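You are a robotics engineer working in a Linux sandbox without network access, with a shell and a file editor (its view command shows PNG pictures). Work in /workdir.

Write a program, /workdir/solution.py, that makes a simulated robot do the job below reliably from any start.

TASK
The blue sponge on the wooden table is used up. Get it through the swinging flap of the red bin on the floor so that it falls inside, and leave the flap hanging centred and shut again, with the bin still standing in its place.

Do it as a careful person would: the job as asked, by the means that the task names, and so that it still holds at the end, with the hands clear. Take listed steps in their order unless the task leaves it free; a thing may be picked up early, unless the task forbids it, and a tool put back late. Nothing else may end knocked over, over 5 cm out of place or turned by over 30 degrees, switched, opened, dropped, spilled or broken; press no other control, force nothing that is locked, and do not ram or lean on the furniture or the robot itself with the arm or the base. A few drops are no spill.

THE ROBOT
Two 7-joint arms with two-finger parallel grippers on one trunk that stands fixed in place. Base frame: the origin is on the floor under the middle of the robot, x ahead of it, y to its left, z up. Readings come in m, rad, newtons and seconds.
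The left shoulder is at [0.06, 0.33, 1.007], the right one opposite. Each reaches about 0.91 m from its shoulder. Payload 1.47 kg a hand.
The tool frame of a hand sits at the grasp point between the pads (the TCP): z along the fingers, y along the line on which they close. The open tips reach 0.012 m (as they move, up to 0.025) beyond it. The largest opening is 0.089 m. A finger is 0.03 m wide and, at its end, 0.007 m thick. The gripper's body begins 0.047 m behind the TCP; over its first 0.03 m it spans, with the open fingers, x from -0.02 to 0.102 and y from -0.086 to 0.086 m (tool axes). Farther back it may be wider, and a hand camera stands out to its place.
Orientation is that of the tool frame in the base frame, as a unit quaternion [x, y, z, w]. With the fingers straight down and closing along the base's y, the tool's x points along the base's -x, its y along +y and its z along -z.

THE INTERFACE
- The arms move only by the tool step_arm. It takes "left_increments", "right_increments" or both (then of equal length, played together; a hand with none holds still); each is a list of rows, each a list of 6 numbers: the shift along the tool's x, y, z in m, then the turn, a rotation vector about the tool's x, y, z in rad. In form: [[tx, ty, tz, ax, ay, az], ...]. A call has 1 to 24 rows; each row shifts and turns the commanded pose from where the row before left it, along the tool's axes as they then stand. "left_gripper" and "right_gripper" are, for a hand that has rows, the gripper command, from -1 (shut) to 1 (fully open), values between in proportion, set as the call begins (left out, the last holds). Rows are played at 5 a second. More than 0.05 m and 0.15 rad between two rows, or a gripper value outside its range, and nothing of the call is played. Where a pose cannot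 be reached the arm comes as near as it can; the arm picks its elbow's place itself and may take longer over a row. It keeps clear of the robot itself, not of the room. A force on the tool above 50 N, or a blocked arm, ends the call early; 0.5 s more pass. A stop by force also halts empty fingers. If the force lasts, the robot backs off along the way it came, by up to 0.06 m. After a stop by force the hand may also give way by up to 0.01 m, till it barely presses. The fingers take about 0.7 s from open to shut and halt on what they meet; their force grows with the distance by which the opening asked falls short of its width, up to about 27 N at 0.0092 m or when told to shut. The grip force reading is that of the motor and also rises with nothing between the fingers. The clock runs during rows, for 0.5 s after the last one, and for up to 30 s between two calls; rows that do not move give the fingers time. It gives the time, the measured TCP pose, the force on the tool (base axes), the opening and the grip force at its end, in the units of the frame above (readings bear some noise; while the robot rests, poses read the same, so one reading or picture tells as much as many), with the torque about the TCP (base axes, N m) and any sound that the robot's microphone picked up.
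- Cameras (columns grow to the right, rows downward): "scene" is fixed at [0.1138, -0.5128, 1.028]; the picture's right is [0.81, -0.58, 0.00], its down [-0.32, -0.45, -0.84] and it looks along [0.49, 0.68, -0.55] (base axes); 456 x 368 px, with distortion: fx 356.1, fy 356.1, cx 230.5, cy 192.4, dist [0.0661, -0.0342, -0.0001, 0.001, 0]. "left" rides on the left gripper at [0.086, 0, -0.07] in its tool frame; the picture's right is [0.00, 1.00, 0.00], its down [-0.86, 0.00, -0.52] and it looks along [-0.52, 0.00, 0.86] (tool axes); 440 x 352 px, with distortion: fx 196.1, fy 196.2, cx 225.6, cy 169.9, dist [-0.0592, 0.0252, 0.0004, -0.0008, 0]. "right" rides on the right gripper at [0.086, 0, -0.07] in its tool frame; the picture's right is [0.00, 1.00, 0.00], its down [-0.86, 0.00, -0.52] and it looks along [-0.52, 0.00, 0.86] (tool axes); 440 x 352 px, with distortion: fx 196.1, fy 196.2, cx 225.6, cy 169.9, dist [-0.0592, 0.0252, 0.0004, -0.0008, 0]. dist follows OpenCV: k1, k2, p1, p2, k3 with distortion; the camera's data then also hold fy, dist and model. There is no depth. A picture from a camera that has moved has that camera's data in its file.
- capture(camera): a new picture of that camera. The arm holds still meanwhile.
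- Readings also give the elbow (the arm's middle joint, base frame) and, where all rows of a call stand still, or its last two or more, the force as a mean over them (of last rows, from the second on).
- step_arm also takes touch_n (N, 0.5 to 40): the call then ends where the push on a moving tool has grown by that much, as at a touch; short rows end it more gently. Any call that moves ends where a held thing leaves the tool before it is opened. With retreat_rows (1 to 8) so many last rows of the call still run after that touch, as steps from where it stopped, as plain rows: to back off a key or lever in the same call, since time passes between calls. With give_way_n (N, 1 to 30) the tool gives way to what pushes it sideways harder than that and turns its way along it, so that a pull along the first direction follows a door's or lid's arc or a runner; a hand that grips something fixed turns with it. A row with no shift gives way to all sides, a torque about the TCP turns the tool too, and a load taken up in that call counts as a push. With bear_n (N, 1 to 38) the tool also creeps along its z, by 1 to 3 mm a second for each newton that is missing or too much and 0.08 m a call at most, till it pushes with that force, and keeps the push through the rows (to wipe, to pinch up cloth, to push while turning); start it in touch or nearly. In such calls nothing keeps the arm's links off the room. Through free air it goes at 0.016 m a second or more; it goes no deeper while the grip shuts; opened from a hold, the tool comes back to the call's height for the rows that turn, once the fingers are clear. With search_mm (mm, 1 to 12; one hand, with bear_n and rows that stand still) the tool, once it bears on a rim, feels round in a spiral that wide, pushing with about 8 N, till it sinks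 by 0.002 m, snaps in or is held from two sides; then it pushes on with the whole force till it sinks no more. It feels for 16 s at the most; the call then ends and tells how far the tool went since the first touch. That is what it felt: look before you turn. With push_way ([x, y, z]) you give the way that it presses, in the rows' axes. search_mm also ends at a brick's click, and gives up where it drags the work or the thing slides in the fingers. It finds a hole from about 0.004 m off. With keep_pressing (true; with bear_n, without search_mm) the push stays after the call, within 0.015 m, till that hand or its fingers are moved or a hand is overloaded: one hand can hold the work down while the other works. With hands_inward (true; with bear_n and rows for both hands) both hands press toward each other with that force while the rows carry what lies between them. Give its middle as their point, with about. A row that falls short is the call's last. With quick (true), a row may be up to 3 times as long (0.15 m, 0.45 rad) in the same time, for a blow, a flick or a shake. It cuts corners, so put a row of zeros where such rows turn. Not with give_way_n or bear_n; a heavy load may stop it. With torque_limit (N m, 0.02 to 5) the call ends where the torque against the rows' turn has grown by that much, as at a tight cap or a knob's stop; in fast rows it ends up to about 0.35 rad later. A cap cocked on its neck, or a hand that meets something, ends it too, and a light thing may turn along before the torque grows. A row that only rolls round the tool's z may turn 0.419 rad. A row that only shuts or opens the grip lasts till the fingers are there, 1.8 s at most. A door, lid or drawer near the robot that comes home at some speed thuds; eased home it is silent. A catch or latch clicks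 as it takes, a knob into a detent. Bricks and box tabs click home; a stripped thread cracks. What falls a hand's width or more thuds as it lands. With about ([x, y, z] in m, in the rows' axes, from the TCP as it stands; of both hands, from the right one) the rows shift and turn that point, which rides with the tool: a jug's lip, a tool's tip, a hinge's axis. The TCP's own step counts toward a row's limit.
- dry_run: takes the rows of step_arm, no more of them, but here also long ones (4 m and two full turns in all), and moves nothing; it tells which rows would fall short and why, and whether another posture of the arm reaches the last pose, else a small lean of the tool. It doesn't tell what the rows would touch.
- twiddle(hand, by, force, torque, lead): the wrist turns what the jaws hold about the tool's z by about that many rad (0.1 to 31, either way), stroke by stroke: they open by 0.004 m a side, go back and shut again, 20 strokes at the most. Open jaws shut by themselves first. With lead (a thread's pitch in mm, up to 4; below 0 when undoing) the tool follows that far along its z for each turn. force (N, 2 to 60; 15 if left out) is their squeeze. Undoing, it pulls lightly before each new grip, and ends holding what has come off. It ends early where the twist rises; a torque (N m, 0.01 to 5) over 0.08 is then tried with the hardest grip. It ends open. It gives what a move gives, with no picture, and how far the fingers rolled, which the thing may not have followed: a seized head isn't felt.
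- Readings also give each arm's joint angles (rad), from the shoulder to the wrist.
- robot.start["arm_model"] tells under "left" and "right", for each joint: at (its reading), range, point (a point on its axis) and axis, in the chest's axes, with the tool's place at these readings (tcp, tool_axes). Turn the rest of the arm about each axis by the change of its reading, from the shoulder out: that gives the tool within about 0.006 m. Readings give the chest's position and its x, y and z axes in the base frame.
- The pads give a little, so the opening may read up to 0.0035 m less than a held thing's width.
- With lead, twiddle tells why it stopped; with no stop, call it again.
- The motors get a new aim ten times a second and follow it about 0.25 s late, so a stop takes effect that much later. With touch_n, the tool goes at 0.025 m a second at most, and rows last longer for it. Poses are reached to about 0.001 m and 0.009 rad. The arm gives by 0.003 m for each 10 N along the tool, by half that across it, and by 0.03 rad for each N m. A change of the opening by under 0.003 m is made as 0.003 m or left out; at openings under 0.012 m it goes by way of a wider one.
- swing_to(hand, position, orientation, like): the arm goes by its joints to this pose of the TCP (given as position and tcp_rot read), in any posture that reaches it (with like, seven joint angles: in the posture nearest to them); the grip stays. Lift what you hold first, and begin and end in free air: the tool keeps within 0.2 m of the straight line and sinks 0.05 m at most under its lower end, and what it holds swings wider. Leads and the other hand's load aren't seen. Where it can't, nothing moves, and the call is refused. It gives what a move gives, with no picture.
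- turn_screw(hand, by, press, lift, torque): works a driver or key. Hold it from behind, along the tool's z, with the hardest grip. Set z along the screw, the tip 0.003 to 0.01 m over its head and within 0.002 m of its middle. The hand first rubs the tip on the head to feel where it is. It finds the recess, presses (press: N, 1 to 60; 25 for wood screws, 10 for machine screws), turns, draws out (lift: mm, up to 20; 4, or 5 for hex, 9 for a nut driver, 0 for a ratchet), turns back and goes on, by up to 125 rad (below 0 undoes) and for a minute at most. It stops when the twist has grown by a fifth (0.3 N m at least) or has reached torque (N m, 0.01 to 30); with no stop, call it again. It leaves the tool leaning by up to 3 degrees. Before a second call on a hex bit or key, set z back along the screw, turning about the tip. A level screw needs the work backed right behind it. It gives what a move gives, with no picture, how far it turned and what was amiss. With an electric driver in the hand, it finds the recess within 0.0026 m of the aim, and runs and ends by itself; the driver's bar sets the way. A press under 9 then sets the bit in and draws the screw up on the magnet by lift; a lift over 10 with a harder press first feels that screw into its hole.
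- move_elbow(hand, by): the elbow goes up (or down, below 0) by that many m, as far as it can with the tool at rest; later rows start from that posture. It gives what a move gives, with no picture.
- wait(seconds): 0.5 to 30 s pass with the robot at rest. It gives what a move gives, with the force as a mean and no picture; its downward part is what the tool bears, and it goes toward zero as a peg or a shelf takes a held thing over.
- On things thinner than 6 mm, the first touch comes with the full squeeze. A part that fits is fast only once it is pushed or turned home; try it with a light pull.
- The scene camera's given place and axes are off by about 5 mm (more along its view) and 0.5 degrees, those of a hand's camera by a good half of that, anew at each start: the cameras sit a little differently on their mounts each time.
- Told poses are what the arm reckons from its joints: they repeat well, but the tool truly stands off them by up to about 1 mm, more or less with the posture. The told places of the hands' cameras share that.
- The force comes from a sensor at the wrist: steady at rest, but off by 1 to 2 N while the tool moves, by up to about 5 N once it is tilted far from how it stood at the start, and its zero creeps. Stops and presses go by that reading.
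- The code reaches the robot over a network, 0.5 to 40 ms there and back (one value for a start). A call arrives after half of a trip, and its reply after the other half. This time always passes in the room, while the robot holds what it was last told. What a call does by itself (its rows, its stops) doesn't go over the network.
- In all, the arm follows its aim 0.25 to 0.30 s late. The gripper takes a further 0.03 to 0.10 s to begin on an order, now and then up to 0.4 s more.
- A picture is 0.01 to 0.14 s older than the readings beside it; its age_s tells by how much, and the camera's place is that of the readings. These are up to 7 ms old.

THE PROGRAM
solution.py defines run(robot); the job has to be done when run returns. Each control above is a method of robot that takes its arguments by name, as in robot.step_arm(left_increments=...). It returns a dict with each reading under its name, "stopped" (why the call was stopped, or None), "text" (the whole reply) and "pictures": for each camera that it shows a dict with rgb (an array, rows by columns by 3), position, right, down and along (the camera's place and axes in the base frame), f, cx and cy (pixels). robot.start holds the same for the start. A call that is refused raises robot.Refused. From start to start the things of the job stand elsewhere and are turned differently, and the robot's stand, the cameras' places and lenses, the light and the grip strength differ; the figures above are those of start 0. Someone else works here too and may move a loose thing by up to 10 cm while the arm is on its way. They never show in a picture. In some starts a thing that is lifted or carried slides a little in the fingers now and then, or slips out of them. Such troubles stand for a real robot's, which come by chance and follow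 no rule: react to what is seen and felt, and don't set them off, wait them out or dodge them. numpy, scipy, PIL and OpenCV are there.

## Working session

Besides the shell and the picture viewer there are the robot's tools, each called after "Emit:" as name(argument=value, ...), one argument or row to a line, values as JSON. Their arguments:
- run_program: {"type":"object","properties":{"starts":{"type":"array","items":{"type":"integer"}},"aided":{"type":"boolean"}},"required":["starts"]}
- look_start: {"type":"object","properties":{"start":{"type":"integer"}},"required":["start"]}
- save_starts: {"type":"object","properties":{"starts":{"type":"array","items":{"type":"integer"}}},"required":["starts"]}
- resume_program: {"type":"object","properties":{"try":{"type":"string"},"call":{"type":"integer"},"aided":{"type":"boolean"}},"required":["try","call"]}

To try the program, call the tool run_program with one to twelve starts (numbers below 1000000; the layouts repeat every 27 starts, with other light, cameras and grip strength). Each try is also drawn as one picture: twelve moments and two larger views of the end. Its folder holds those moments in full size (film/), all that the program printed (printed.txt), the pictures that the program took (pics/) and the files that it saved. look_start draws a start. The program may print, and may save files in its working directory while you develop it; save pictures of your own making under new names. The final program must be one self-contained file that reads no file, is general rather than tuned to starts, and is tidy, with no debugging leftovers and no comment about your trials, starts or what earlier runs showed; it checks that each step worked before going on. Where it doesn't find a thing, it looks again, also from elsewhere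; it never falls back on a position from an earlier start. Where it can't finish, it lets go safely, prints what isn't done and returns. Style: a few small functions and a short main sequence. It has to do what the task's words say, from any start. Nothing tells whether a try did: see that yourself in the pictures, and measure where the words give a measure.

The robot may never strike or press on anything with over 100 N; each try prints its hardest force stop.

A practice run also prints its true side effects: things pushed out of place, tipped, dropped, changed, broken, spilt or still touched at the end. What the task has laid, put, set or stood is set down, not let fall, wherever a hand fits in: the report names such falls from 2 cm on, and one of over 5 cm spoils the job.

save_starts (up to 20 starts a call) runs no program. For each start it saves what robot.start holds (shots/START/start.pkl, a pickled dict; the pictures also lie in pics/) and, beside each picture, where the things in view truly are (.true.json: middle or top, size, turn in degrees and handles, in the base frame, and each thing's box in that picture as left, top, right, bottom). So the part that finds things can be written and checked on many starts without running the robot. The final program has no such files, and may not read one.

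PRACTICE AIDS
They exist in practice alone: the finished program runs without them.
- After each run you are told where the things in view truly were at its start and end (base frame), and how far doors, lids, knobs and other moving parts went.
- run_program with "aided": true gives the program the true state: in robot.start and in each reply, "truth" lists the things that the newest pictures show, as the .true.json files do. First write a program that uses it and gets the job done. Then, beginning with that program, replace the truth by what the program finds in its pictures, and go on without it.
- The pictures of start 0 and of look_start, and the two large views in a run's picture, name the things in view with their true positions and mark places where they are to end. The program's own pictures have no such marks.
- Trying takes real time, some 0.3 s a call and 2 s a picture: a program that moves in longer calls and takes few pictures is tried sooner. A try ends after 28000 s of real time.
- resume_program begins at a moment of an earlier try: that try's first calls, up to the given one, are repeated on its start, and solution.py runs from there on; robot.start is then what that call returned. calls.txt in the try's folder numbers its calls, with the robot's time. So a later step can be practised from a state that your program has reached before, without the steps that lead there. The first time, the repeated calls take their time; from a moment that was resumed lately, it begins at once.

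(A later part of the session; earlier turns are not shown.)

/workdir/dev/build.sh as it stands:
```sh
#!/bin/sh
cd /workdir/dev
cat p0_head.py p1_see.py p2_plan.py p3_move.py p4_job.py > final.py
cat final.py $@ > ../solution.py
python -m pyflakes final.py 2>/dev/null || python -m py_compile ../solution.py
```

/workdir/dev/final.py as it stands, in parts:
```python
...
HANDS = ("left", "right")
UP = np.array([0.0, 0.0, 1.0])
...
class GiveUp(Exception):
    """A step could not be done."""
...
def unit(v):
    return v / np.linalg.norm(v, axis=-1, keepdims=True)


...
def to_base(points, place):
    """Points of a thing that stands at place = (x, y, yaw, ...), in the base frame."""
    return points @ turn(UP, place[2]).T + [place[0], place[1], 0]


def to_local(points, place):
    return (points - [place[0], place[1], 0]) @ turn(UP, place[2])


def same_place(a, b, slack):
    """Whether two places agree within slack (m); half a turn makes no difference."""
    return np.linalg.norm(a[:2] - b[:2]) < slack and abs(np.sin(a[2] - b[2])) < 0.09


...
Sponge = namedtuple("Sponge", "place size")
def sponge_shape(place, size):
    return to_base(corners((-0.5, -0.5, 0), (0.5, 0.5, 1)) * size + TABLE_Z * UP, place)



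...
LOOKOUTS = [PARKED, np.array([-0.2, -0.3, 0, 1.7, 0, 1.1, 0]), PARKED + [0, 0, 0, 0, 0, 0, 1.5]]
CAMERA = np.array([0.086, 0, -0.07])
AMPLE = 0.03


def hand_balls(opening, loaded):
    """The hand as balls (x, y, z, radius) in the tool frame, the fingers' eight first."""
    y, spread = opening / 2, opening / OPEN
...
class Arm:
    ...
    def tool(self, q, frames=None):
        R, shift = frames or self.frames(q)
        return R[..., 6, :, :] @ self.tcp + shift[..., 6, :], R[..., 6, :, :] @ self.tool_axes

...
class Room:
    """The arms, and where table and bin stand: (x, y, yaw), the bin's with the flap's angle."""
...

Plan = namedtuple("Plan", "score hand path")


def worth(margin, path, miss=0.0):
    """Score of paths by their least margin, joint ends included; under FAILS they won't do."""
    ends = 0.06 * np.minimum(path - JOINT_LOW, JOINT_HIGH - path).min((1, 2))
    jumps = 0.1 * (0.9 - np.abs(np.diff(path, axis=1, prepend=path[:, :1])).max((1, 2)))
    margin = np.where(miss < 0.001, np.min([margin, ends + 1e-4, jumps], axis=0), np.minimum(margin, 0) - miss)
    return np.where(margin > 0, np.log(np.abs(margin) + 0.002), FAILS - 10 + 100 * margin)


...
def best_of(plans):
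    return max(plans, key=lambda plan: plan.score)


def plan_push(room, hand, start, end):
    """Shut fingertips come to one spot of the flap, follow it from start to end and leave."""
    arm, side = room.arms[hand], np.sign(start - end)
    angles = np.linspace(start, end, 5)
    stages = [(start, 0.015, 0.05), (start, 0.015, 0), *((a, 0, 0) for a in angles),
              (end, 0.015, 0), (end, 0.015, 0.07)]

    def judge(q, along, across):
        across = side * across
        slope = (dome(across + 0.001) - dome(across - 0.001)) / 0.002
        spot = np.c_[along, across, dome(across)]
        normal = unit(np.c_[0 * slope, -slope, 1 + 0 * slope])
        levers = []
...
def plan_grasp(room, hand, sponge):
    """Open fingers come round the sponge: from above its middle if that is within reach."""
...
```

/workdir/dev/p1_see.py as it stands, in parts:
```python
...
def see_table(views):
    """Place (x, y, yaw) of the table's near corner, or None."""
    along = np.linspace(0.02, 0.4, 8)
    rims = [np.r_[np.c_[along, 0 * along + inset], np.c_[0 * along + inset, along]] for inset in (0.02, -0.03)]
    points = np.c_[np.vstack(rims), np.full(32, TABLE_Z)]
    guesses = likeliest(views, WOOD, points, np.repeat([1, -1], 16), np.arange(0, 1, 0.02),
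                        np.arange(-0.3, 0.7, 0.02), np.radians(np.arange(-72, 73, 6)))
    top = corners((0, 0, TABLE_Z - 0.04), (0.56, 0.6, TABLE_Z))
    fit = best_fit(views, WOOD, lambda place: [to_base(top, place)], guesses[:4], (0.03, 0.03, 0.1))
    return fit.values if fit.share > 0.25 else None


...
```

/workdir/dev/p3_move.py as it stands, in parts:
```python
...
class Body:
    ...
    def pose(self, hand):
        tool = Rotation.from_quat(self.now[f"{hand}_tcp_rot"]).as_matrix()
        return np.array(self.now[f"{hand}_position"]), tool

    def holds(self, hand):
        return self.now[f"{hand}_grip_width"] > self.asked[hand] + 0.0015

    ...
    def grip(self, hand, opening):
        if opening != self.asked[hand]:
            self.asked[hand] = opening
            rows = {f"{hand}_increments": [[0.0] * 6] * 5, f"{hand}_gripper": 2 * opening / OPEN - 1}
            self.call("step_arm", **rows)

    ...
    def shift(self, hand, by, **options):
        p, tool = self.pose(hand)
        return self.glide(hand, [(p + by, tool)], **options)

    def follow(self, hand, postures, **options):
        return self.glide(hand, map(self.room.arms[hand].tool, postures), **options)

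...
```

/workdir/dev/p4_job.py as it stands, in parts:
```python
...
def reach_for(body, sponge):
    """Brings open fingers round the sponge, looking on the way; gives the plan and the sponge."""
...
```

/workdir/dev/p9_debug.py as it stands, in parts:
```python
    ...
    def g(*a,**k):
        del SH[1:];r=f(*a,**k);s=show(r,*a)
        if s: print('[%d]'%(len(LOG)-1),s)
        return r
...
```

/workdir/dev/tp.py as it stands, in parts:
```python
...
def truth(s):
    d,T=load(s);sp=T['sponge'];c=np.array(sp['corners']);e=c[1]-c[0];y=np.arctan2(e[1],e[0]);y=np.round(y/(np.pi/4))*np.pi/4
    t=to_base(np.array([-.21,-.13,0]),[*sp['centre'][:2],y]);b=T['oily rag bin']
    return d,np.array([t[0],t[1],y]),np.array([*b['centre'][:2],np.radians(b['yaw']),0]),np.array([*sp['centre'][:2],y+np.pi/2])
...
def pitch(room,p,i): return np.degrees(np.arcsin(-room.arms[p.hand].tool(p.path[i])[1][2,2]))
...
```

```bash
cd /workdir/dev; ./build.sh; rm -rf /workdir/__pycache__; wc -l ../solution.py; awk 'length>110{print FILENAME": "FNR": "length}' ../solution.py; sed -n 1,100p ../solution.py; echo ...; sed -n '/^# -* the job/,/^def let_fall/p' ../solution.py
```

```text
948 ../solution.py
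../solution.py: 239: 111
../solution.py: 462: 111
"""Put the used blue sponge into the red swing-top bin and centre its flap again.

The flap has a friction hinge, so an empty hand pushes it open, the sponge is let
go in the gap, and the flap's raised half is pushed back until it hangs centred.
"""
from collections import namedtuple
from itertools import product

import cv2
import numpy as np
from scipy.interpolate import interp1d
from scipy.ndimage import map_coordinates
from scipy.spatial import cKDTree
from scipy.spatial.transform import Rotation

HANDS = ("left", "right")
UP = np.array([0.0, 0.0, 1.0])
OPEN = 0.089
TIP_REACH = 0.025
FAILS = -25
RANDOM = np.random.default_rng(0)
TABLE_Z = 0.82
PIVOT_Z = 0.484
SPONGE = np.array([0.097, 0.062, 0.035])
FLAP_STOP = np.radians(62)
FLAP_WIDE = np.radians(58)


class GiveUp(Exception):
    """A step could not be done."""


# ---------------------------------------------------------------- shapes

def unit(v):
    return v / np.linalg.norm(v, axis=-1, keepdims=True)


def other_hand(hand):
    return HANDS[1 - HANDS.index(hand)]


def apply(matrices, vectors):
    return (matrices @ vectors[..., None])[..., 0]


def turn(axis, angle):
    """Rotation matrices about a unit axis."""
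    cross, angle = np.cross(np.eye(3), axis), np.asarray(angle)[..., None, None]
    return np.eye(3) + np.sin(angle) * cross + (1 - np.cos(angle)) * (cross @ cross)


def to_base(points, place):
    """Points of a thing that stands at place = (x, y, yaw, ...), in the base frame."""
    return points @ turn(UP, place[2]).T + [place[0], place[1], 0]


def to_local(points, place):
    return (points - [place[0], place[1], 0]) @ turn(UP, place[2])


def same_place(a, b, slack):
    """Whether two places agree within slack (m); half a turn makes no difference."""
    return np.linalg.norm(a[:2] - b[:2]) < slack and abs(np.sin(a[2] - b[2])) < 0.09


def corners(low, high):
    return np.array(list(product(*zip(low, high))), float)


def dome(v):
    """Height of the shut flap over its pivot, at v to the side of it."""
    s = (v / 0.109) ** 2
    return 0.0038 - 0.0806 * s * (0.525 + 0.958 * s - 0.483 * s * s)


def swung(points, angle):
    """Points of the flap (along, across, over the pivot) in the bin's frame."""
    return points @ turn([1, 0, 0], angle).T + PIVOT_Z * UP


# Edges of the shut fingers, from the middle of their tips.
FINGERTIPS = np.array([(x, y * half, z) for x in (-0.015, 0, 0.015) for y in (-1, 0, 1)
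                       for half, z in ((0.007, 0), (0.013, -0.012), (0.013, -0.035))])
Sponge = namedtuple("Sponge", "place size")


def sponge_shape(place, size):
    return to_base(corners((-0.5, -0.5, 0), (0.5, 0.5, 1)) * size + TABLE_Z * UP, place)



# ---------------------------------------------------------------- seeing

# hues: the range of a thing's hue, with soft ends; mix: the channel that shows its edges.
Colour = namedtuple("Colour", "hues mix")
RED = Colour((-30, -15, 16, 27), (1, -1, 0))
WOOD = Colour((17, 24, 36, 44), (1, -1, 0))
BLUE = Colour((160, 185, 240, 260), (-1, 0, 1))
Fit = namedtuple("Fit", "support share values")
...
# ---------------------------------------------------------------- the job

def views_from(body, lookout, move):
    for hand in HANDS:
        move(hand, lookout)
    return [body.view(camera) for camera in (*HANDS, "scene")]


def survey(body):
    """Raises the hands clear of all furniture and finds table and bin; gives the views."""
    for hand in HANDS:
        body.grip(hand, 0)
        if not body.shift(hand, (1.08 - body.pose(hand)[0][2]) * UP):
            raise GiveUp(f"the {hand} hand can't be raised")
    views = [body.view(hand) for hand in HANDS]
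    for lookout in LOOKOUTS:
        views += views_from(body, lookout, body.turn_joints)
        table, bin_place = see_table(views), see_bin(views)
        if table is not None and bin_place is not None:
            body.room.table, body.room.bin = table, np.r_[bin_place[:3], 0]
            return views
    raise GiveUp("the table or the bin is not to be seen")


def find_sponge(body):
    for lookout in LOOKOUTS:
        sponge = see_sponge(views_from(body, lookout, body.swing), body.room.table)
        if sponge:
            return sponge
    raise GiveUp("the sponge is not to be seen on the table")


def look_at_bin(body):
    """Measures the flap's angle from close by and refines the bin's place; gives the view."""
    room, first = body.room, body.working_hand
    for hand in (first, other_hand(first), first):
        body.go_to(plan_look(room, hand, room.bin[3], **body.state(hand)))
        view = body.view(hand)
        place = see_bin([view], room.bin)
        if place is not None:
            if same_place(place, room.bin, 0.018):
                place[:3] = 0.75 * room.bin[:3] + 0.25 * place[:3]
            room.bin = place
            return view
    raise GiveUp("the bin is not to be seen")


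def choose_side(room, sponge):
    """The open angle that suits pushing, dropping and shutting best, and the hand to open with."""
    carrier = best_of(plan_grasp(room, hand, sponge) for hand in HANDS).hand
    held, choices = corners(-SPONGE / 2, SPONGE / 2) + [0, 0, 0.01], []
    for angle in (FLAP_WIDE, -FLAP_WIDE):
        opening = best_of(plan_push(room, hand, 0, angle) for hand in HANDS)
        shutting = best_of(plan_push(room, hand, angle, 0) for hand in HANDS)
        plans = opening, shutting, plan_drop(room, carrier, held, angle), plan_look(room, opening.hand, angle)
        choices.append((sum(plan.score for plan in plans), angle, opening.hand))
    return max(choices)[1:]


def stroke(body, plan, start, end, aim):
    """Does a push that was planned from start to end as far as aim, the last bit slowly."""
    angles, side, touching = np.linspace(start, end, 5), np.sign(start - end), plan.path[2:7]
    near, last = interp1d(angles, touching, axis=0, fill_value="extrapolate")([aim + 0.1 * side, aim])
    body.grip(plan.hand, 0)
    body.go_to(plan)
    if body.follow(plan.hand, [plan.path[1], *touching[side * (angles - aim) > 0.11], near],
                   step=0.005, touch_n=8):
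        body.follow(plan.hand, [last], step=0.001, touch_n=8)
    body.call("wait", seconds=0.5)
    body.follow(plan.hand, body.room.arms[plan.hand].posture + plan.path[7:] - plan.path[6])
    body.room.bin = np.r_[body.room.bin[:3], aim]


def swing_flap(body, goal, slack, short=0.0):
    """Pushes the flap till it is seen within slack of goal; a first push stops short."""
    room, side, planned_for = body.room, 0, body.room.bin
    for _ in range(10):
        error = room.bin[3] - goal
        if abs(error) < slack:
            return
        if np.sign(error) == side and same_place(room.bin, planned_for, 0.012):
            aim -= error
        else:
            side, planned_for = np.sign(error), room.bin
            start, aim = goal + side * max(abs(error), 0.2), goal + side * short
            plan = best_of(plan_push(room, hand, start, goal) for hand in HANDS)
        stroke(body, plan, start, goal, aim)
        look_at_bin(body)
    raise GiveUp(f"the flap stays at {abs(np.degrees(room.bin[3])):.0f} degrees")


def reach_for(body, sponge):
    """Brings open fingers round the sponge, looking on the way; gives the plan and the sponge."""
    for slack in np.linspace(0.005, 0.01, 8):
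        plan = best_of(plan_grasp(body.room, hand, sponge) for hand in HANDS)
        body.go_to(plan)
        body.grip(plan.hand, OPEN)
        seen = see_sponge([body.view(plan.hand)], body.room.table)
        if seen and same_place(seen.place, sponge.place, slack) and all(seen.size == sponge.size):
            if all(body.follow(plan.hand, [q], touch_n=6) and sponge_in_place(body.view(plan.hand), seen)
                   for q in plan.path[1:]):
                return plan, seen
            body.follow(plan.hand, plan.path[:1])
        sponge = seen or find_sponge(body)
    raise GiveUp("the fingers don't get round the sponge")


def pick_up(body, sponge):
    """Lifts the sponge; gives the plan and its corners in the tool frame.

    A sponge of which only the near end is within reach is first drawn closer by that end.
    """
    room = body.room
    for _ in range(6):
        plan, sponge = reach_for(body, sponge)
        hand, (p, tool) = plan.hand, body.pose(plan.hand)
        shoulder = to_local(room.arms[hand].pivots[0], room.table)
        way = to_base(np.clip(shoulder, (0.07, 0.07, 0), (0.3, 0.3, 0)), room.table) - [*sponge.place[:2], 0]
        if np.linalg.norm(p[:2] - sponge.place[:2]) > 0.025 and np.linalg.norm(way) > 0.03:
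            way *= min(1, 0.12 / np.linalg.norm(way))
            body.grip(hand, 0)
            body.shift(hand, way + 0.003 * UP, step=0.01)
            body.grip(hand, OPEN)
            body.shift(hand, 0.08 * unit(UP - tool[:, 2]))
            sponge = sponge._replace(place=sponge.place + way)
            continue
        body.grip(hand, 0.4 * sponge.size[1])
        body.follow(hand, plan.path[1::-1], step=0.015)
        if body.holds(hand):
            return plan, (sponge_shape(*sponge) - p) @ tool
    raise GiveUp("the sponge can't be lifted")


def let_fall(body, hand, held):
```

```bash
cd /workdir/dev; python - <<'E'
def sub(f,a,b):
    s=open(f).read();assert s.count(a)==1,(f,a,s.count(a));open(f,'w').write(s.replace(a,b))
sub('p0_head.py','''OPEN = 0.089
TIP_REACH = 0.025
FAILS = -25
RANDOM = np.random.default_rng(0)
TABLE_Z = 0.82
PIVOT_Z = 0.484
SPONGE = np.array([0.097, 0.062, 0.035])
FLAP_STOP = np.radians(62)
FLAP_WIDE = np.radians(58)
''','''RANDOM = np.random.default_rng(0)
OPEN = 0.089                              # widest opening of the fingers
TIP_REACH = 0.025                         # shut fingertips beyond the TCP
TABLE_Z = 0.82                            # height of the table top
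SPONGE = np.array([0.097, 0.062, 0.035])  # length, width, thickness
PIVOT_Z = 0.484                           # height of the flap's hinge
FLAP_STOP = np.radians(62)                # the flap swings so far either way
FLAP_WIDE = np.radians(58)                # and is opened so far
''')
sub('p0_head.py','''# Edges of the shut fingers, from the middle of their tips.
FINGERTIPS = np.array([(x, y * half, z) for x in (-0.015, 0, 0.015) for y in (-1, 0, 1)
                       for half, z in ((0.007, 0), (0.013, -0.012), (0.013, -0.035))])
''','')
s=open('p0_head.py').read().rstrip('\n')+'\n';open('p0_head.py','w').write(s)
sub('p2_plan.py','''CAMERA = np.array([0.086, 0, -0.07])
AMPLE = 0.03
''','''CAMERA = np.array([0.086, 0, -0.07])
# Edges of the shut fingers, from the middle of their tips.
FINGERTIPS = np.array([(x, y * half, z) for x in (-0.015, 0, 0.015) for y in (-1, 0, 1)
                       for half, z in ((0.007, 0), (0.013, -0.012), (0.013, -0.035))])
AMPLE = 0.03  # more clearance than this is no better
''')
sub('p2_plan.py','''Plan = namedtuple("Plan", "score hand path")
''','''Plan = namedtuple("Plan", "score hand path")
FAILS = -25
''')
sub('p2_plan.py','''    """Shut fingertips come to one spot of the flap, follow it from start to end and leave."""''','''    """Shut fingertips come to one spot of the flap, follow it from start to end and leave.

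    The path has two postures of approach, five in touch and two of retreat.
    """''')
sub('p2_plan.py','''    margin = np.where(miss < 0.001, np.min([margin, ends + 1e-4, jumps], axis=0), np.minimum(margin, 0) - miss)
''','''    least = np.min([margin, ends + 1e-4, jumps], axis=0)
    margin = np.where(miss < 0.001, least, np.minimum(margin, 0) - miss)
''')
sub('p1_see.py','''    along = np.linspace(0.02, 0.4, 8)
    rims = [np.r_[np.c_[along, 0 * along + inset], np.c_[0 * along + inset, along]] for inset in (0.02, -0.03)]
    points = np.c_[np.vstack(rims), np.full(32, TABLE_Z)]
''','''    points = np.array([(*spot, TABLE_Z) for inset in (0.02, -0.03) for along in np.linspace(0.02, 0.4, 8)
                       for spot in ((along, inset), (inset, along))])
''')
sub('p4_job.py','''        if np.sign(error) == side and same_place(room.bin, planned_for, 0.012):
''','''        plan_holds = np.sign(error) == side and same_place(room.bin, planned_for, 0.012)
        if plan_holds and abs(aim - error - goal) < 0.3:
''')
sub('p4_job.py','''    room, side, planned_for = body.room, 0, body.room.bin
''','''    room, side, aim, planned_for = body.room, 0, goal, body.room.bin
''')
s=open('p4_job.py').read()
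s=s[:s.index('def pick_up')]+'''def draw_closer(body, hand, way):
    """Slides the sponge over the table by the end that lies between the fingers."""
    body.grip(hand, 0)
    body.shift(hand, way + 0.003 * UP, step=0.01)
    body.grip(hand, OPEN)
    body.shift(hand, 0.08 * unit(UP - body.pose(hand)[1][:, 2]))


def pick_up(body, sponge):
    """Lifts the sponge by its middle; gives the plan and its corners in the tool frame."""
    room = body.room
    for _ in range(6):
        plan, sponge = reach_for(body, sponge)
        hand, (p, tool) = plan.hand, body.pose(plan.hand)
        nearest = np.clip(to_local(room.arms[hand].pivots[0], room.table), (0.07, 0.07, 0), (0.3, 0.3, 0))
        way = to_base(nearest, room.table) - [*sponge.place[:2], 0]
        if np.linalg.norm(p[:2] - sponge.place[:2]) > 0.025 and np.linalg.norm(way) > 0.03:
            way *= min(1, 0.12 / np.linalg.norm(way))
            draw_closer(body, hand, way)
            sponge = sponge._replace(place=sponge.place + way)
            continue
        body.grip(hand, 0.4 * sponge.size[1])
        body.follow(hand, plan.path[1::-1], step=0.015)
        if body.holds(hand):
            return plan, (sponge_shape(*sponge) - p) @ tool
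    raise GiveUp("the sponge can't be lifted")


'''+s[s.index('def let_fall'):]
open('p4_job.py','w').write(s)
s=open('build.sh').read().replace('cat p0_head.py p1_see.py p2_plan.py p3_move.py p4_job.py > final.py','''python - <<'P'
open('final.py','w').write('\\n\\n\\n'.join(open(f).read().strip('\\n') for f in 'p0_head.py p1_see.py p2_plan.py p3_move.py p4_job.py'.split())+'\\n')
P''');open('build.sh','w').write(s)
E
./build.sh p9_debug.py; rm -rf /workdir/__pycache__; cat > /tmp/l.py <<'E'
import sys;sys.path.insert(0,'/workdir/dev')
from tp import *
def one(s):
    d,t,b,sp=truth(s);room=Room(d,t,b);o='%2d'%s
    for a in np.arange(8)*np.pi/4:
        pl=sp+[.1*np.cos(a),.1*np.sin(a),0];g=best_of(plan_grasp(room,h,Sponge(pl,SPONGE)) for h in HANDS)
        p,R=room.arms[g.hand].tool(g.path[-1]);o+=' | %s %5.1f p%2.0f s%2.0f'%(g.hand[0],g.score,pitch(room,g,-1),1e3*np.linalg.norm(p[:2]-pl[:2]))
    return o
from multiprocessing import Pool
with Pool(2) as P:
    for o in P.imap(one,[0,11,16,20,22,24,25]): print(o,flush=True)
E
cd /workdir; python /tmp/l.py
```

```text
 0 | l  -4.3 pnan s 0 | l  -4.3 pnan s 0 | l  -4.3 pnan s 0 | l  -4.3 pnan s 0 | l  -4.3 pnan s 0 | l  -4.3 pnan s 0 | l  -4.3 pnan s 0 | l  -4.3 pnan s 0
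11 | l  -5.8 p80 s 0 | l  -4.3 pnan s 0 | l  -4.3 pnan s 0 | l  -4.3 pnan s 0 | l  -4.3 pnan s 0 | l  -4.3 pnan s 0 | l  -4.3 pnan s 0 | l  -4.3 pnan s 0
16 | l  -5.5 p75 s 0 | l  -4.3 pnan s 0 | l  -4.3 pnan s 0 | l  -4.3 pnan s 0 | l  -4.3 pnan s 0 | l  -4.3 pnan s 0 | l  -4.3 pnan s 0 | l  -4.3 pnan s 0
20 | r -54.3 p31 s154 | r -54.5 p26 s145 | l -45.8 p29 s65 | r  -9.4 p28 s20 | r  -5.7 p49 s 0 | r  -5.8 p46 s 0 | r -10.9 p30 s32 | r -49.3 p32 s103
22 | l  -4.3 pnan s 0 | l  -4.3 pnan s 0 | l  -4.3 pnan s 0 | l  -4.3 pnan s 0 | l  -4.3 pnan s 0 | l  -4.3 pnan s 0 | l  -4.3 pnan s 0 | l  -4.3 pnan s 0
24 | l  -4.3 pnan s 0 | l  -4.3 pnan s 0 | l  -4.3 pnan s 0 | l  -4.3 pnan s 0 | l  -4.4 pnan s 0 | l  -4.4 pnan s 0 | l  -4.3 pnan s 0 | l  -4.3 pnan s 0
25 | l  -8.4 p30 s15 | l  -9.1 p33 s21 | l  -5.8 p47 s 0 | l  -4.3 pnan s 0 | l  -4.3 pnan s 0 | l  -4.3 pnan s 0 | l  -4.5 p82 s 0 | l  -5.4 p57 s 0/workdir/dev/tp.py:11: RuntimeWarning: invalid value encountered in arcsin
  def pitch(room,p,i): return np.degrees(np.arcsin(-room.arms[p.hand].tool(p.path[i])[1][2,2]))
/workdir/dev/tp.py:11: RuntimeWarning: invalid value encountered in arcsin
  def pitch(room,p,i): return np.degrees(np.arcsin(-room.arms[p.hand].tool(p.path[i])[1][2,2]))
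```

Emit:
run_program(
  starts=[27000,27001,27017,27020,27025,27026,540001,540020,540026,540019,540024,540022],
)

```text
start 27000: the program ran to its end; ended at 205 s after 105 calls; force stops 0; side effects: none; picture: runs/022_start27000/film.png
truly, at the start (base frame, m): sponge middle [0.6, 0.32, 0.838]; oily rag bin middle [0.532, 0.026, 0.249], turned 175.0 degrees; drum pump crank middle [0.629, -0.4, 0.789], turned to 0.0 degrees (shut 0.0, open 360.0); oily rag bin flap middle [0.532, 0.028, 0.456], turned to 0.0 degrees (shut 0.0, open -62.0)
truly, at the end (base frame, m): oily rag bin middle [0.532, 0.026, 0.249], turned 175.0 degrees; oily rag bin flap middle [0.532, 0.028, 0.456], turned to -0.5 degrees (shut 0.0, open -62.0); drum pump crank middle [0.629, -0.4, 0.789], turned to 0.0 degrees (shut 0.0, open 360.0); abrasive pad middle [0.47, 0.7, 0.831]; blunt centre punch middle [0.625, 0.55, 0.826], turned -88.0 degrees
truly, parts that move: drum pump crank turns from 0 (shut) to 360 (open) degrees: 0 at the start, 0 to 0 on the way, 0 at the end; oily rag bin flap turns from 0 (shut) to -62 (open) degrees: 0 at the start, -57.6 to 0 on the way, -0.5 at the end
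[4] table (383 194 -0.1) 0.73
[4] bin (530 25 175.5 4.0) 0.69
[4] sponge (598 320 89.8) 0.035 [0.94 0.24 0.31]
[5] bin (530 32 175.6 -0.2) 0.78
[5]   push right -3.5 aim -58.0
[6] bin (530 32 175.2 -57.8) 0.84
[7] sponge (601 317 89.8) 0.035 [0.79 0.43 0.62]
[9]   picked left -4.3 opening 0.0325
[11] bin (533 24 175.3 -58.1) 0.83
[11]   push right -3.4 aim -3.0
[12] bin (531 32 175.4 -5.2) 0.78
[12]   push right -3.4 aim 2.2
[13] bin (530 32 175.3 -0.7) 0.78
clock 204.9

start 27001: the program ran to its end; ended at 229 s after 125 calls; force stops 0; side effects: none; picture: runs/022_start27001/film.png
truly, at the start (base frame, m): sponge middle [0.65, 0.32, 0.838]; oily rag bin middle [0.743, 0.068, 0.249], turned -93.0 degrees; drum pump crank middle [0.679, -0.4, 0.789], turned to 0.0 degrees (shut 0.0, open 360.0); oily rag bin flap middle [0.741, 0.068, 0.456], turned to 0.0 degrees (shut 0.0, open -62.0)
truly, at the end (base frame, m): sponge middle [0.788, 0.072, 0.037]; oily rag bin middle [0.743, 0.068, 0.249], turned -93.0 degrees; oily rag bin flap middle [0.741, 0.068, 0.456], turned to 0.8 degrees (shut 0.0, open -62.0); abrasive pad middle [0.52, 0.7, 0.831]; polishing compound middle [0.835, 0.32, 0.834], turned -90.0 degrees
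truly, parts that move: drum pump crank turns from 0 (shut) to 360 (open) degrees: 0 at the start, 0 to 0 on the way, 0 at the end; oily rag bin flap turns from 0 (shut) to -62 (open) degrees: 0 at the start, 0 to 59.6 on the way, 0.8 at the end
[4] table (439 195 -0.1) 0.64
[4] bin (745 68 87.1 2.3) 0.63
[4] sponge (652 320 89.8) 0.035 [0.9  0.29 0.3 ]
[5] bin (746 64 87.2 0.3) 0.86
[5]   push right -5.1 aim -58.0
[6] bin (746 63 87.2 -59.5) 0.83
[7] sponge (651 321 90.1) 0.035 [0.85 0.36 0.63]
[9]   picked left -4.3 opening 0.0313
[11] bin (747 65 87.4 -59.8) 0.78
[11]   push right -6.5 aim -3.0
[12] bin (746 64 87.2 -7.1) 0.88
[12]   push right -6.5 aim 4.1
[13] bin (743 62 87.1 -2.4) 0.89
[13]   push right -6.5 aim 6.5
[14] bin (742 62 87.2 -0.8) 0.88
clock 229.5

start 27017: the program ran to its end; ended at 178 s after 92 calls; force stops 0; side effects: none; picture: runs/022_start27017/film.png
truly, at the start (base frame, m): sponge middle [0.6, 0.32, 0.838]; oily rag bin middle [0.787, 0.037, 0.249], turned -35.0 degrees; drum pump crank middle [0.629, -0.4, 0.789], turned to 0.0 degrees (shut 0.0, open 360.0)
truly, at the end (base frame, m): oily rag bin middle [0.787, 0.037, 0.249], turned -35.0 degrees; oily rag bin flap middle [0.786, 0.035, 0.456], turned to 1.0 degrees (shut 0.0, open -62.0); drum pump crank middle [0.629, -0.4, 0.789], turned to 0.0 degrees (shut 0.0, open 360.0)
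truly, parts that move: drum pump crank turns from 0 (shut) to 360 (open) degrees: 0 at the start, 0 to 0 on the way, 0 at the end; oily rag bin flap turns from 0 (shut) to -62 (open) degrees: 0 at the start, 0 to 54.8 on the way, 1 at the end
[4] table (385 195 -0.4) 0.66
[4] bin (786 36 144.6 1.0) 0.69
[4] sponge (600 319 89.5) 0.035 [0.92 0.3  0.24]
[5] bin (789 37 144.7 -0.5) 0.87
[5]   push left -4.8 aim -58.0
[6] bin (789 37 144.7 -54.6) 0.85
[7] sponge (599 321 89.7) 0.035 [0.84 0.43 0.65]
[9]   picked left -4.3 opening 0.0314
[11] bin (790 37 144.7 -54.6) 0.87
[11]   push left -4.8 aim -3.0
[12] bin (789 39 144.6 -2.0) 0.88
[12]   push left -4.8 aim -1.0
[13] bin (789 38 144.6 -1.4) 0.87
clock 178.4

start 27020: the program ran to its end; ended at 154 s after 77 calls; force stops 0; side effects: none; picture: runs/022_start27020/film.png
truly, at the start (base frame, m): sponge middle [0.933, 0.014, 0.838]; oily rag bin middle [0.467, 0.006, 0.249], turned -152.0 degrees; oily rag bin flap middle [0.466, 0.008, 0.456], turned to 0.0 degrees (shut 0.0, open -62.0)
truly, at the end (base frame, m): sponge middle [0.933, 0.014, 0.838]; oily rag bin middle [0.467, 0.006, 0.249], turned -153.0 degrees; oily rag bin flap middle [0.466, 0.009, 0.456], turned to -0.9 degrees (shut 0.0, open -62.0); drum pump crank middle [0.445, -0.516, 0.789], turned to 0.0 degrees (shut 0.0, open 360.0)
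truly, parts that move: oily rag bin flap turns from 0 (shut) to -62 (open) degrees: 0 at the start, -58.7 to 0 on the way, -0.9 at the end; drum pump crank turns from 0 (shut) to 360 (open) degrees: 0 at the start, 0 to 0 on the way, 0 at the end
[4] table (702 78 -45.1) 0.57
[4] bin (468 7 27.4 -4.1) 0.88
[4] sponge (937 14 45.4) 0.035 [0.91 0.28 0.17]
[5] bin (463 6 27.5 0.2) 0.88
[5]   push right -3.5 aim 58.0
[6] bin (463 5 26.9 59.3) 0.84
The sponge is not known to be in the bin: neither arm can work there.
[7] bin (464 5 26.8 59.5) 0.85
[7]   push left -3.4 aim 3.0
[8] bin (469 5 27.9 4.0) 0.84
[8]   push left -3.4 aim -1.0
[9] bin (466 8 27.6 1.3) 0.79
clock 153.7

start 27025: the program ran to its end; ended at 186 s after 98 calls; force stops 0; side effects: none; picture: runs/022_start27025/film.png
truly, at the start (base frame, m): sponge middle [0.764, 0.509, 0.838]; oily rag bin middle [0.762, 0.001, 0.249], turned 7.0 degrees
truly, at the end (base frame, m): oily rag bin middle [0.762, 0.001, 0.249], turned 7.0 degrees; oily rag bin flap middle [0.762, -0.002, 0.456], turned to -1.9 degrees (shut 0.0, open -62.0); abrasive pad middle [0.403, 0.686, 0.831]
truly, parts that move: oily rag bin flap turns from 0 (shut) to -62 (open) degrees: 0 at the start, -60.8 to 0 on the way, -1.9 at the end
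[4] table (698 275 44.9) 0.71
[4] bin (759 -0 6.6 3.8) 0.84
[4] sponge (762 507 135.2) 0.035 [0.87 0.59 0.35]
[5] bin (759 -5 6.1 0.1) 0.83
[5]   push left -4.4 aim -58.0
[6] bin (758 -3 6.3 -61.4) 0.84
[7] sponge (763 512 134.6) 0.035 [0.92 0.46 0.62]
[9]   picked left -4.8 opening 0.0288
[11] bin (761 -5 6.5 -60.4) 0.86
[11]   push right -3.4 aim -3.0
[12] bin (763 -6 6.5 -5.1) 0.84
[12]   push right -3.4 aim 2.1
[13] bin (763 -6 6.6 -1.1) 0.86
clock 185.9

start 27026: the program ran to its end; ended at 229 s after 121 calls; force stops 0; side effects: none; picture: runs/022_start27026/film.png
truly, at the start (base frame, m): sponge middle [0.6, 0.32, 0.838]; oily rag bin middle [0.754, 0.055, 0.249], turned -61.0 degrees; drum pump crank middle [0.629, -0.4, 0.789], turned to 0.0 degrees (shut 0.0, open 360.0); oily rag bin flap middle [0.752, 0.054, 0.456], turned to 0.0 degrees (shut 0.0, open -62.0)
truly, at the end (base frame, m): sponge middle [0.8, 0.058, 0.022]; oily rag bin middle [0.754, 0.055, 0.249], turned -61.0 degrees; oily rag bin flap middle [0.752, 0.054, 0.456], turned to 0.7 degrees (shut 0.0, open -62.0); drum pump crank middle [0.629, -0.4, 0.789], turned to 0.0 degrees (shut 0.0, open 360.0)
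truly, parts that move: drum pump crank turns from 0 (shut) to 360 (open) degrees: 0 at the start, 0 to 0 on the way, 0 at the end; oily rag bin flap turns from 0 (shut) to -62 (open) degrees: 0 at the start, 0 to 59.5 on the way, 0.7 at the end
[4] table (380 204 0.2) 0.62
[4] bin (753 55 118.1 -2.1) 0.60
[4] sponge (601 322 90.1) 0.035 [0.91 0.42 0.33]
[5] bin (754 54 118.8 0.3) 0.85
[5]   push left -4.5 aim -58.0
[6] bin (755 55 118.6 -59.7) 0.82
[7] sponge (601 319 90.1) 0.035 [0.83 0.41 0.63]
[9]   picked left -4.3 opening 0.0308
[11] bin (753 56 118.6 -59.3) 0.88
[11] LODGED 0.01965517241379326
[11]   poke left -9.7 tip z 0.409
[11]   poke right -40.6 tip z 0.422
[12] bin (754 56 118.5 -59.9) 0.89
[12]   push left -5.2 aim -3.0
[13] bin (756 56 118.8 -4.4) 0.90
[13]   push left -5.2 aim 1.4
[14] bin (755 54 118.6 -1.8) 0.86
[14]   push left -5.2 aim 3.2
[15] bin (754 56 118.6 -0.9) 0.87
clock 229.4

start 540001: the program ran to its end; ended at 282 s after 152 calls; force stops 0; side effects: none; picture: runs/022_start540001/film.png
truly, at the start (base frame, m): sponge middle [0.65, 0.32, 0.838]; oily rag bin middle [0.743, 0.068, 0.249], turned -93.0 degrees; drum pump crank middle [0.679, -0.4, 0.789], turned to 0.0 degrees (shut 0.0, open 360.0)
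truly, at the end (base frame, m): oily rag bin middle [0.743, 0.068, 0.249], turned -93.0 degrees; oily rag bin flap middle [0.741, 0.068, 0.456], turned to -0.4 degrees (shut 0.0, open -62.0); polishing compound middle [0.835, 0.32, 0.834], turned -90.0 degrees; polishing compound middle [0.895, 0.32, 0.834], turned -90.0 degrees; polishing compound middle [0.955, 0.32, 0.834], turned -90.0 degrees
truly, parts that move: drum pump crank turns from 0 (shut) to 360 (open) degrees: 0 at the start, 0 to 0 on the way, 0 at the end; oily rag bin flap turns from 0 (shut) to -62 (open) degrees: 0 at the start, -2.3 to 57.2 on the way, -0.4 at the end
[4] table (447 198 -0.0) 0.66
[4] bin (739 68 87.3 1.5) 0.64
[4] sponge (647 319 89.8) 0.035 [0.83 0.39 0.15]
[5] bin (739 66 87.3 0.9) 0.87
[5]   push right -4.9 aim -58.0
[6] bin (738 67 87.2 -51.8) 0.88
[6]   push right -4.9 aim -64.2
[7] bin (740 65 87.0 -56.9) 0.85
[8] sponge (650 323 89.8) 0.035 [0.81 0.39 0.62]
[10]   picked left -4.3 opening 0.0300
[12] bin (749 68 86.9 -56.2) 0.84
[12]   push right -6.2 aim -3.0
[13] bin (738 65 87.2 -6.5) 0.87
[13]   push right -6.2 aim 3.5
[14] bin (738 66 87.2 3.1) 0.87
[14]   push right -3.6 aim 3.0
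[15] bin (739 66 87.2 3.2) 0.86
[15]   push right -3.6 aim -0.2
    posture off 0.025 [ 0.858  0.928 -0.235  1.924  0.074 -0.197 -1.831] [ 0.006  0.004 -0.06  -0.006 -0.29  -0.     0.283]
[16] bin (738 66 87.0 2.7) 0.87
[16]   push right -3.6 aim -3.0
[17] bin (740 65 87.2 1.0) 0.84
clock 282.4

start 540020: the program ran to its end; ended at 246 s after 131 calls; force stops 0; side effects: none; picture: runs/022_start540020/film.png
truly, at the start (base frame, m): sponge middle [0.933, 0.014, 0.838]; oily rag bin middle [0.467, 0.006, 0.249], turned -153.0 degrees; oily rag bin flap middle [0.466, 0.008, 0.456], turned to 0.0 degrees (shut 0.0, open -62.0)
truly, at the end (base frame, m): oily rag bin middle [0.467, 0.006, 0.249], turned -153.0 degrees; oily rag bin flap middle [0.466, 0.009, 0.456], turned to -0.7 degrees (shut 0.0, open -62.0); drum pump crank middle [0.445, -0.516, 0.789], turned to 0.0 degrees (shut 0.0, open 360.0)
truly, parts that move: oily rag bin flap turns from 0 (shut) to -62 (open) degrees: 0 at the start, -57.9 to 0 on the way, -0.7 at the end; drum pump crank turns from 0 (shut) to 360 (open) degrees: 0 at the start, 0 to 0 on the way, 0 at the end
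[4] table (698 74 -44.9) 0.55
[4] bin (465 5 27.5 -6.5) 0.82
[4] sponge (931 11 44.7) 0.035 [0.9  0.33 0.25]
[5] bin (467 8 27.8 -0.9) 0.84
[5]   push right -3.5 aim 58.0
[6] bin (468 8 27.5 57.6) 0.84
[7] sponge (933 16 45.1) 0.035 [0.75 0.35 0.39]
[10] sponge (840 59 62.9) 0.035 [0.89 0.48 0.64]
[11] sponge (840 58 63.1) 0.035 [0.83 0.39 0.59]
[13]   picked right -7.8 opening 0.0312
[14] bin_in_place True 0.33
[15] bin (468 7 27.4 58.3) 0.77
[15]   push left -3.4 aim 3.0
[16] bin (463 11 27.5 3.5) 0.82
[16]   push left -3.4 aim -0.5
[17] bin (462 14 28.6 -1.5) 0.78
[17]   push left -3.4 aim -3.0
[18] bin (463 8 27.8 -1.3) 0.77
clock 245.5

start 540026: the program ran to its end; ended at 201 s after 107 calls; force stops 0; side effects: none; picture: runs/022_start540026/film.png
truly, at the start (base frame, m): sponge middle [0.6, 0.32, 0.838]; oily rag bin middle [0.754, 0.055, 0.249], turned -61.0 degrees; drum pump crank middle [0.629, -0.4, 0.789], turned to 0.0 degrees (shut 0.0, open 360.0); oily rag bin flap middle [0.752, 0.054, 0.456], turned to 0.0 degrees (shut 0.0, open -62.0)
truly, at the end (base frame, m): oily rag bin middle [0.754, 0.055, 0.249], turned -61.0 degrees; oily rag bin flap middle [0.752, 0.054, 0.456], turned to 0.2 degrees (shut 0.0, open -62.0); drum pump crank middle [0.629, -0.4, 0.789], turned to 0.0 degrees (shut 0.0, open 360.0)
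truly, parts that move: drum pump crank turns from 0 (shut) to 360 (open) degrees: 0 at the start, 0 to 0 on the way, 0 at the end; oily rag bin flap turns from 0 (shut) to -62 (open) degrees: 0 at the start, 0 to 54.4 on the way, 0.2 at the end
[4] table (393 199 -0.1) 0.72
[4] bin (751 56 118.4 -2.0) 0.62
[4] sponge (602 324 89.9) 0.035 [0.86 0.36 0.23]
[5] bin (750 54 118.8 0.5) 0.83
[5]   push left -4.6 aim -58.0
[6] bin (754 51 118.5 -54.1) 0.88
[7] sponge (600 323 90.1) 0.035 [0.82 0.4  0.64]
[9]   picked left -4.3 opening 0.0291
[11] bin (756 52 118.4 -53.6) 0.83
[11]   push left -5.3 aim -3.0
[12] bin (756 52 118.5 -2.1) 0.84
[12]   push left -5.3 aim -0.9
[13] bin (754 52 118.5 -1.6) 0.86
[13]   push left -5.3 aim 0.7
[14] bin (756 52 118.3 0.2) 0.85
clock 200.7

start 540019: the program ran to its end; ended at 225 s after 121 calls; force stops 0; side effects: none; picture: runs/022_start540019/film.png
truly, at the start (base frame, m): sponge middle [0.6, 0.32, 0.838]; oily rag bin middle [0.735, 0.043, 0.249], turned -154.0 degrees; drum pump crank middle [0.629, -0.4, 0.789], turned to 0.0 degrees (shut 0.0, open 360.0); oily rag bin flap middle [0.734, 0.045, 0.456], turned to 0.0 degrees (shut 0.0, open -62.0)
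truly, at the end (base frame, m): sponge middle [0.71, 0.088, 0.022]; oily rag bin middle [0.735, 0.043, 0.249], turned -154.0 degrees; oily rag bin flap middle [0.734, 0.045, 0.456], turned to -0.1 degrees (shut 0.0, open -62.0); drum pump crank middle [0.629, -0.4, 0.789], turned to 0.0 degrees (shut 0.0, open 360.0); abrasive pad middle [0.47, 0.7, 0.831]; blunt centre punch middle [0.625, 0.55, 0.826], turned -88.0 degrees
truly, parts that move: drum pump crank turns from 0 (shut) to 360 (open) degrees: 0 at the start, 0 to 0 on the way, 0 at the end; oily rag bin flap turns from 0 (shut) to -62 (open) degrees: 0 at the start, -0.1 to 60.5 on the way, -0.1 at the end
[4] table (388 197 0.1) 0.60
[4] bin (734 44 26.0 -0.3) 0.58
[4] sponge (599 321 90.1) 0.035 [0.86 0.38 0.34]
[5] bin (739 38 25.9 -0.4) 0.77
[5]   push left -4.6 aim -58.0
[6] bin (740 38 25.4 -61.0) 0.71
[7] sponge (599 318 90.0) 0.035 [0.82 0.42 0.65]
[9]   picked left -4.3 opening 0.0314
[11] bin (740 38 26.2 -60.5) 0.69
[11]   push right -3.5 aim -3.0
[12] bin (737 47 26.1 -5.8) 0.72
[12]   push right -3.5 aim 2.8
[13] bin (733 48 25.8 -2.3) 0.78
[13]   push right -3.5 aim 5.1
[14] bin (735 46 25.9 0.4) 0.72
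clock 225.1

start 540024: the program ran to its end; ended at 190 s after 97 calls; force stops 0; side effects: none; picture: runs/022_start540024/film.png
truly, at the start (base frame, m): sponge middle [0.4, 0.52, 0.838]; oily rag bin middle [0.601, 0.236, 0.249], turned 48.0 degrees; polishing compound middle [0.585, 0.52, 0.834], turned -90.0 degrees; oily rag bin flap middle [0.603, 0.234, 0.456], turned to 0.0 degrees (shut 0.0, open -62.0); polishing compound middle [0.645, 0.52, 0.834], turned -90.0 degrees
truly, at the end (base frame, m): oily rag bin middle [0.601, 0.236, 0.249], turned 48.0 degrees; oily rag bin flap middle [0.603, 0.234, 0.456], turned to 0.7 degrees (shut 0.0, open -62.0); drum pump crank middle [0.429, -0.2, 0.789], turned to 0.0 degrees (shut 0.0, open 360.0)
truly, parts that move: oily rag bin flap turns from 0 (shut) to -62 (open) degrees: 0 at the start, -55.7 to 0.7 on the way, 0.7 at the end; drum pump crank turns from 0 (shut) to 360 (open) degrees: 0 at the start, 0 to 0 on the way, 0 at the end
[4] table (184 400 -0.3) 0.66
[4] bin (599 239 48.0 5.0) 0.65
[4] sponge (401 521 89.8) 0.035 [0.89 0.43 0.36]
[5] bin (601 236 47.7 -0.2) 0.57
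[5]   push left -3.7 aim -58.0
[6] bin (600 236 48.1 -55.7) 0.77
[7] sponge (400 523 89.7) 0.035 [0.82 0.41 0.65]
[9]   picked left -4.3 opening 0.0293
[11] bin (600 237 47.9 -55.5) 0.84
[11]   push left -3.4 aim -3.0
[12] bin (600 235 47.6 -4.1) 0.65
[12]   push left -3.4 aim 1.1
[13] bin (601 237 47.7 0.4) 0.58
clock 190.2

start 540022: the program ran to its end; ended at 215 s after 114 calls; force stops 0; side effects: none; picture: runs/022_start540022/film.png
truly, at the start (base frame, m): sponge middle [0.481, 0.58, 0.838]; oily rag bin middle [0.584, 0.003, 0.249], turned -67.0 degrees; oily rag bin flap middle [0.582, 0.002, 0.456], turned to 0.0 degrees (shut 0.0, open -62.0)
truly, at the end (base frame, m): oily rag bin middle [0.584, 0.003, 0.249], turned -67.0 degrees; oily rag bin flap middle [0.581, 0.002, 0.456], turned to -1.8 degrees (shut 0.0, open -62.0)
truly, parts that move: oily rag bin flap turns from 0 (shut) to -62 (open) degrees: 0 at the start, -2.2 to 60.3 on the way, -1.8 at the end; drum pump crank turns from 0 (shut) to 360 (open) degrees: 0 at the start, 0 to 0 on the way, 0 at the end
[4] table (415 343 45.5) 0.75
[4] bin (586 2 113.5 -5.1) 0.86
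[4] sponge (479 578 -44.6) 0.035 [0.93 0.45 0.46]
[5] bin (585 6 113.6 -0.9) 0.82
[5]   push left -3.6 aim -58.0
[6] bin (586 4 113.7 -60.5) 0.82
[7] sponge (479 582 135.3) 0.035 [0.84 0.42 0.63]
[9]   picked left -4.3 opening 0.0304
[11] bin (587 4 113.9 -60.2) 0.81
[11]   push left -3.4 aim -3.0
[12] bin (579 1 113.9 -7.6) 0.87
[12]   push left -3.4 aim 4.6
[13] bin (587 5 113.9 2.6) 0.80
[13]   push left -3.4 aim 3.0
[14] bin (587 4 113.6 2.4) 0.78
[14]   push left -3.4 aim 0.6
[15] bin (585 6 113.5 1.0) 0.82
clock 215.0
```

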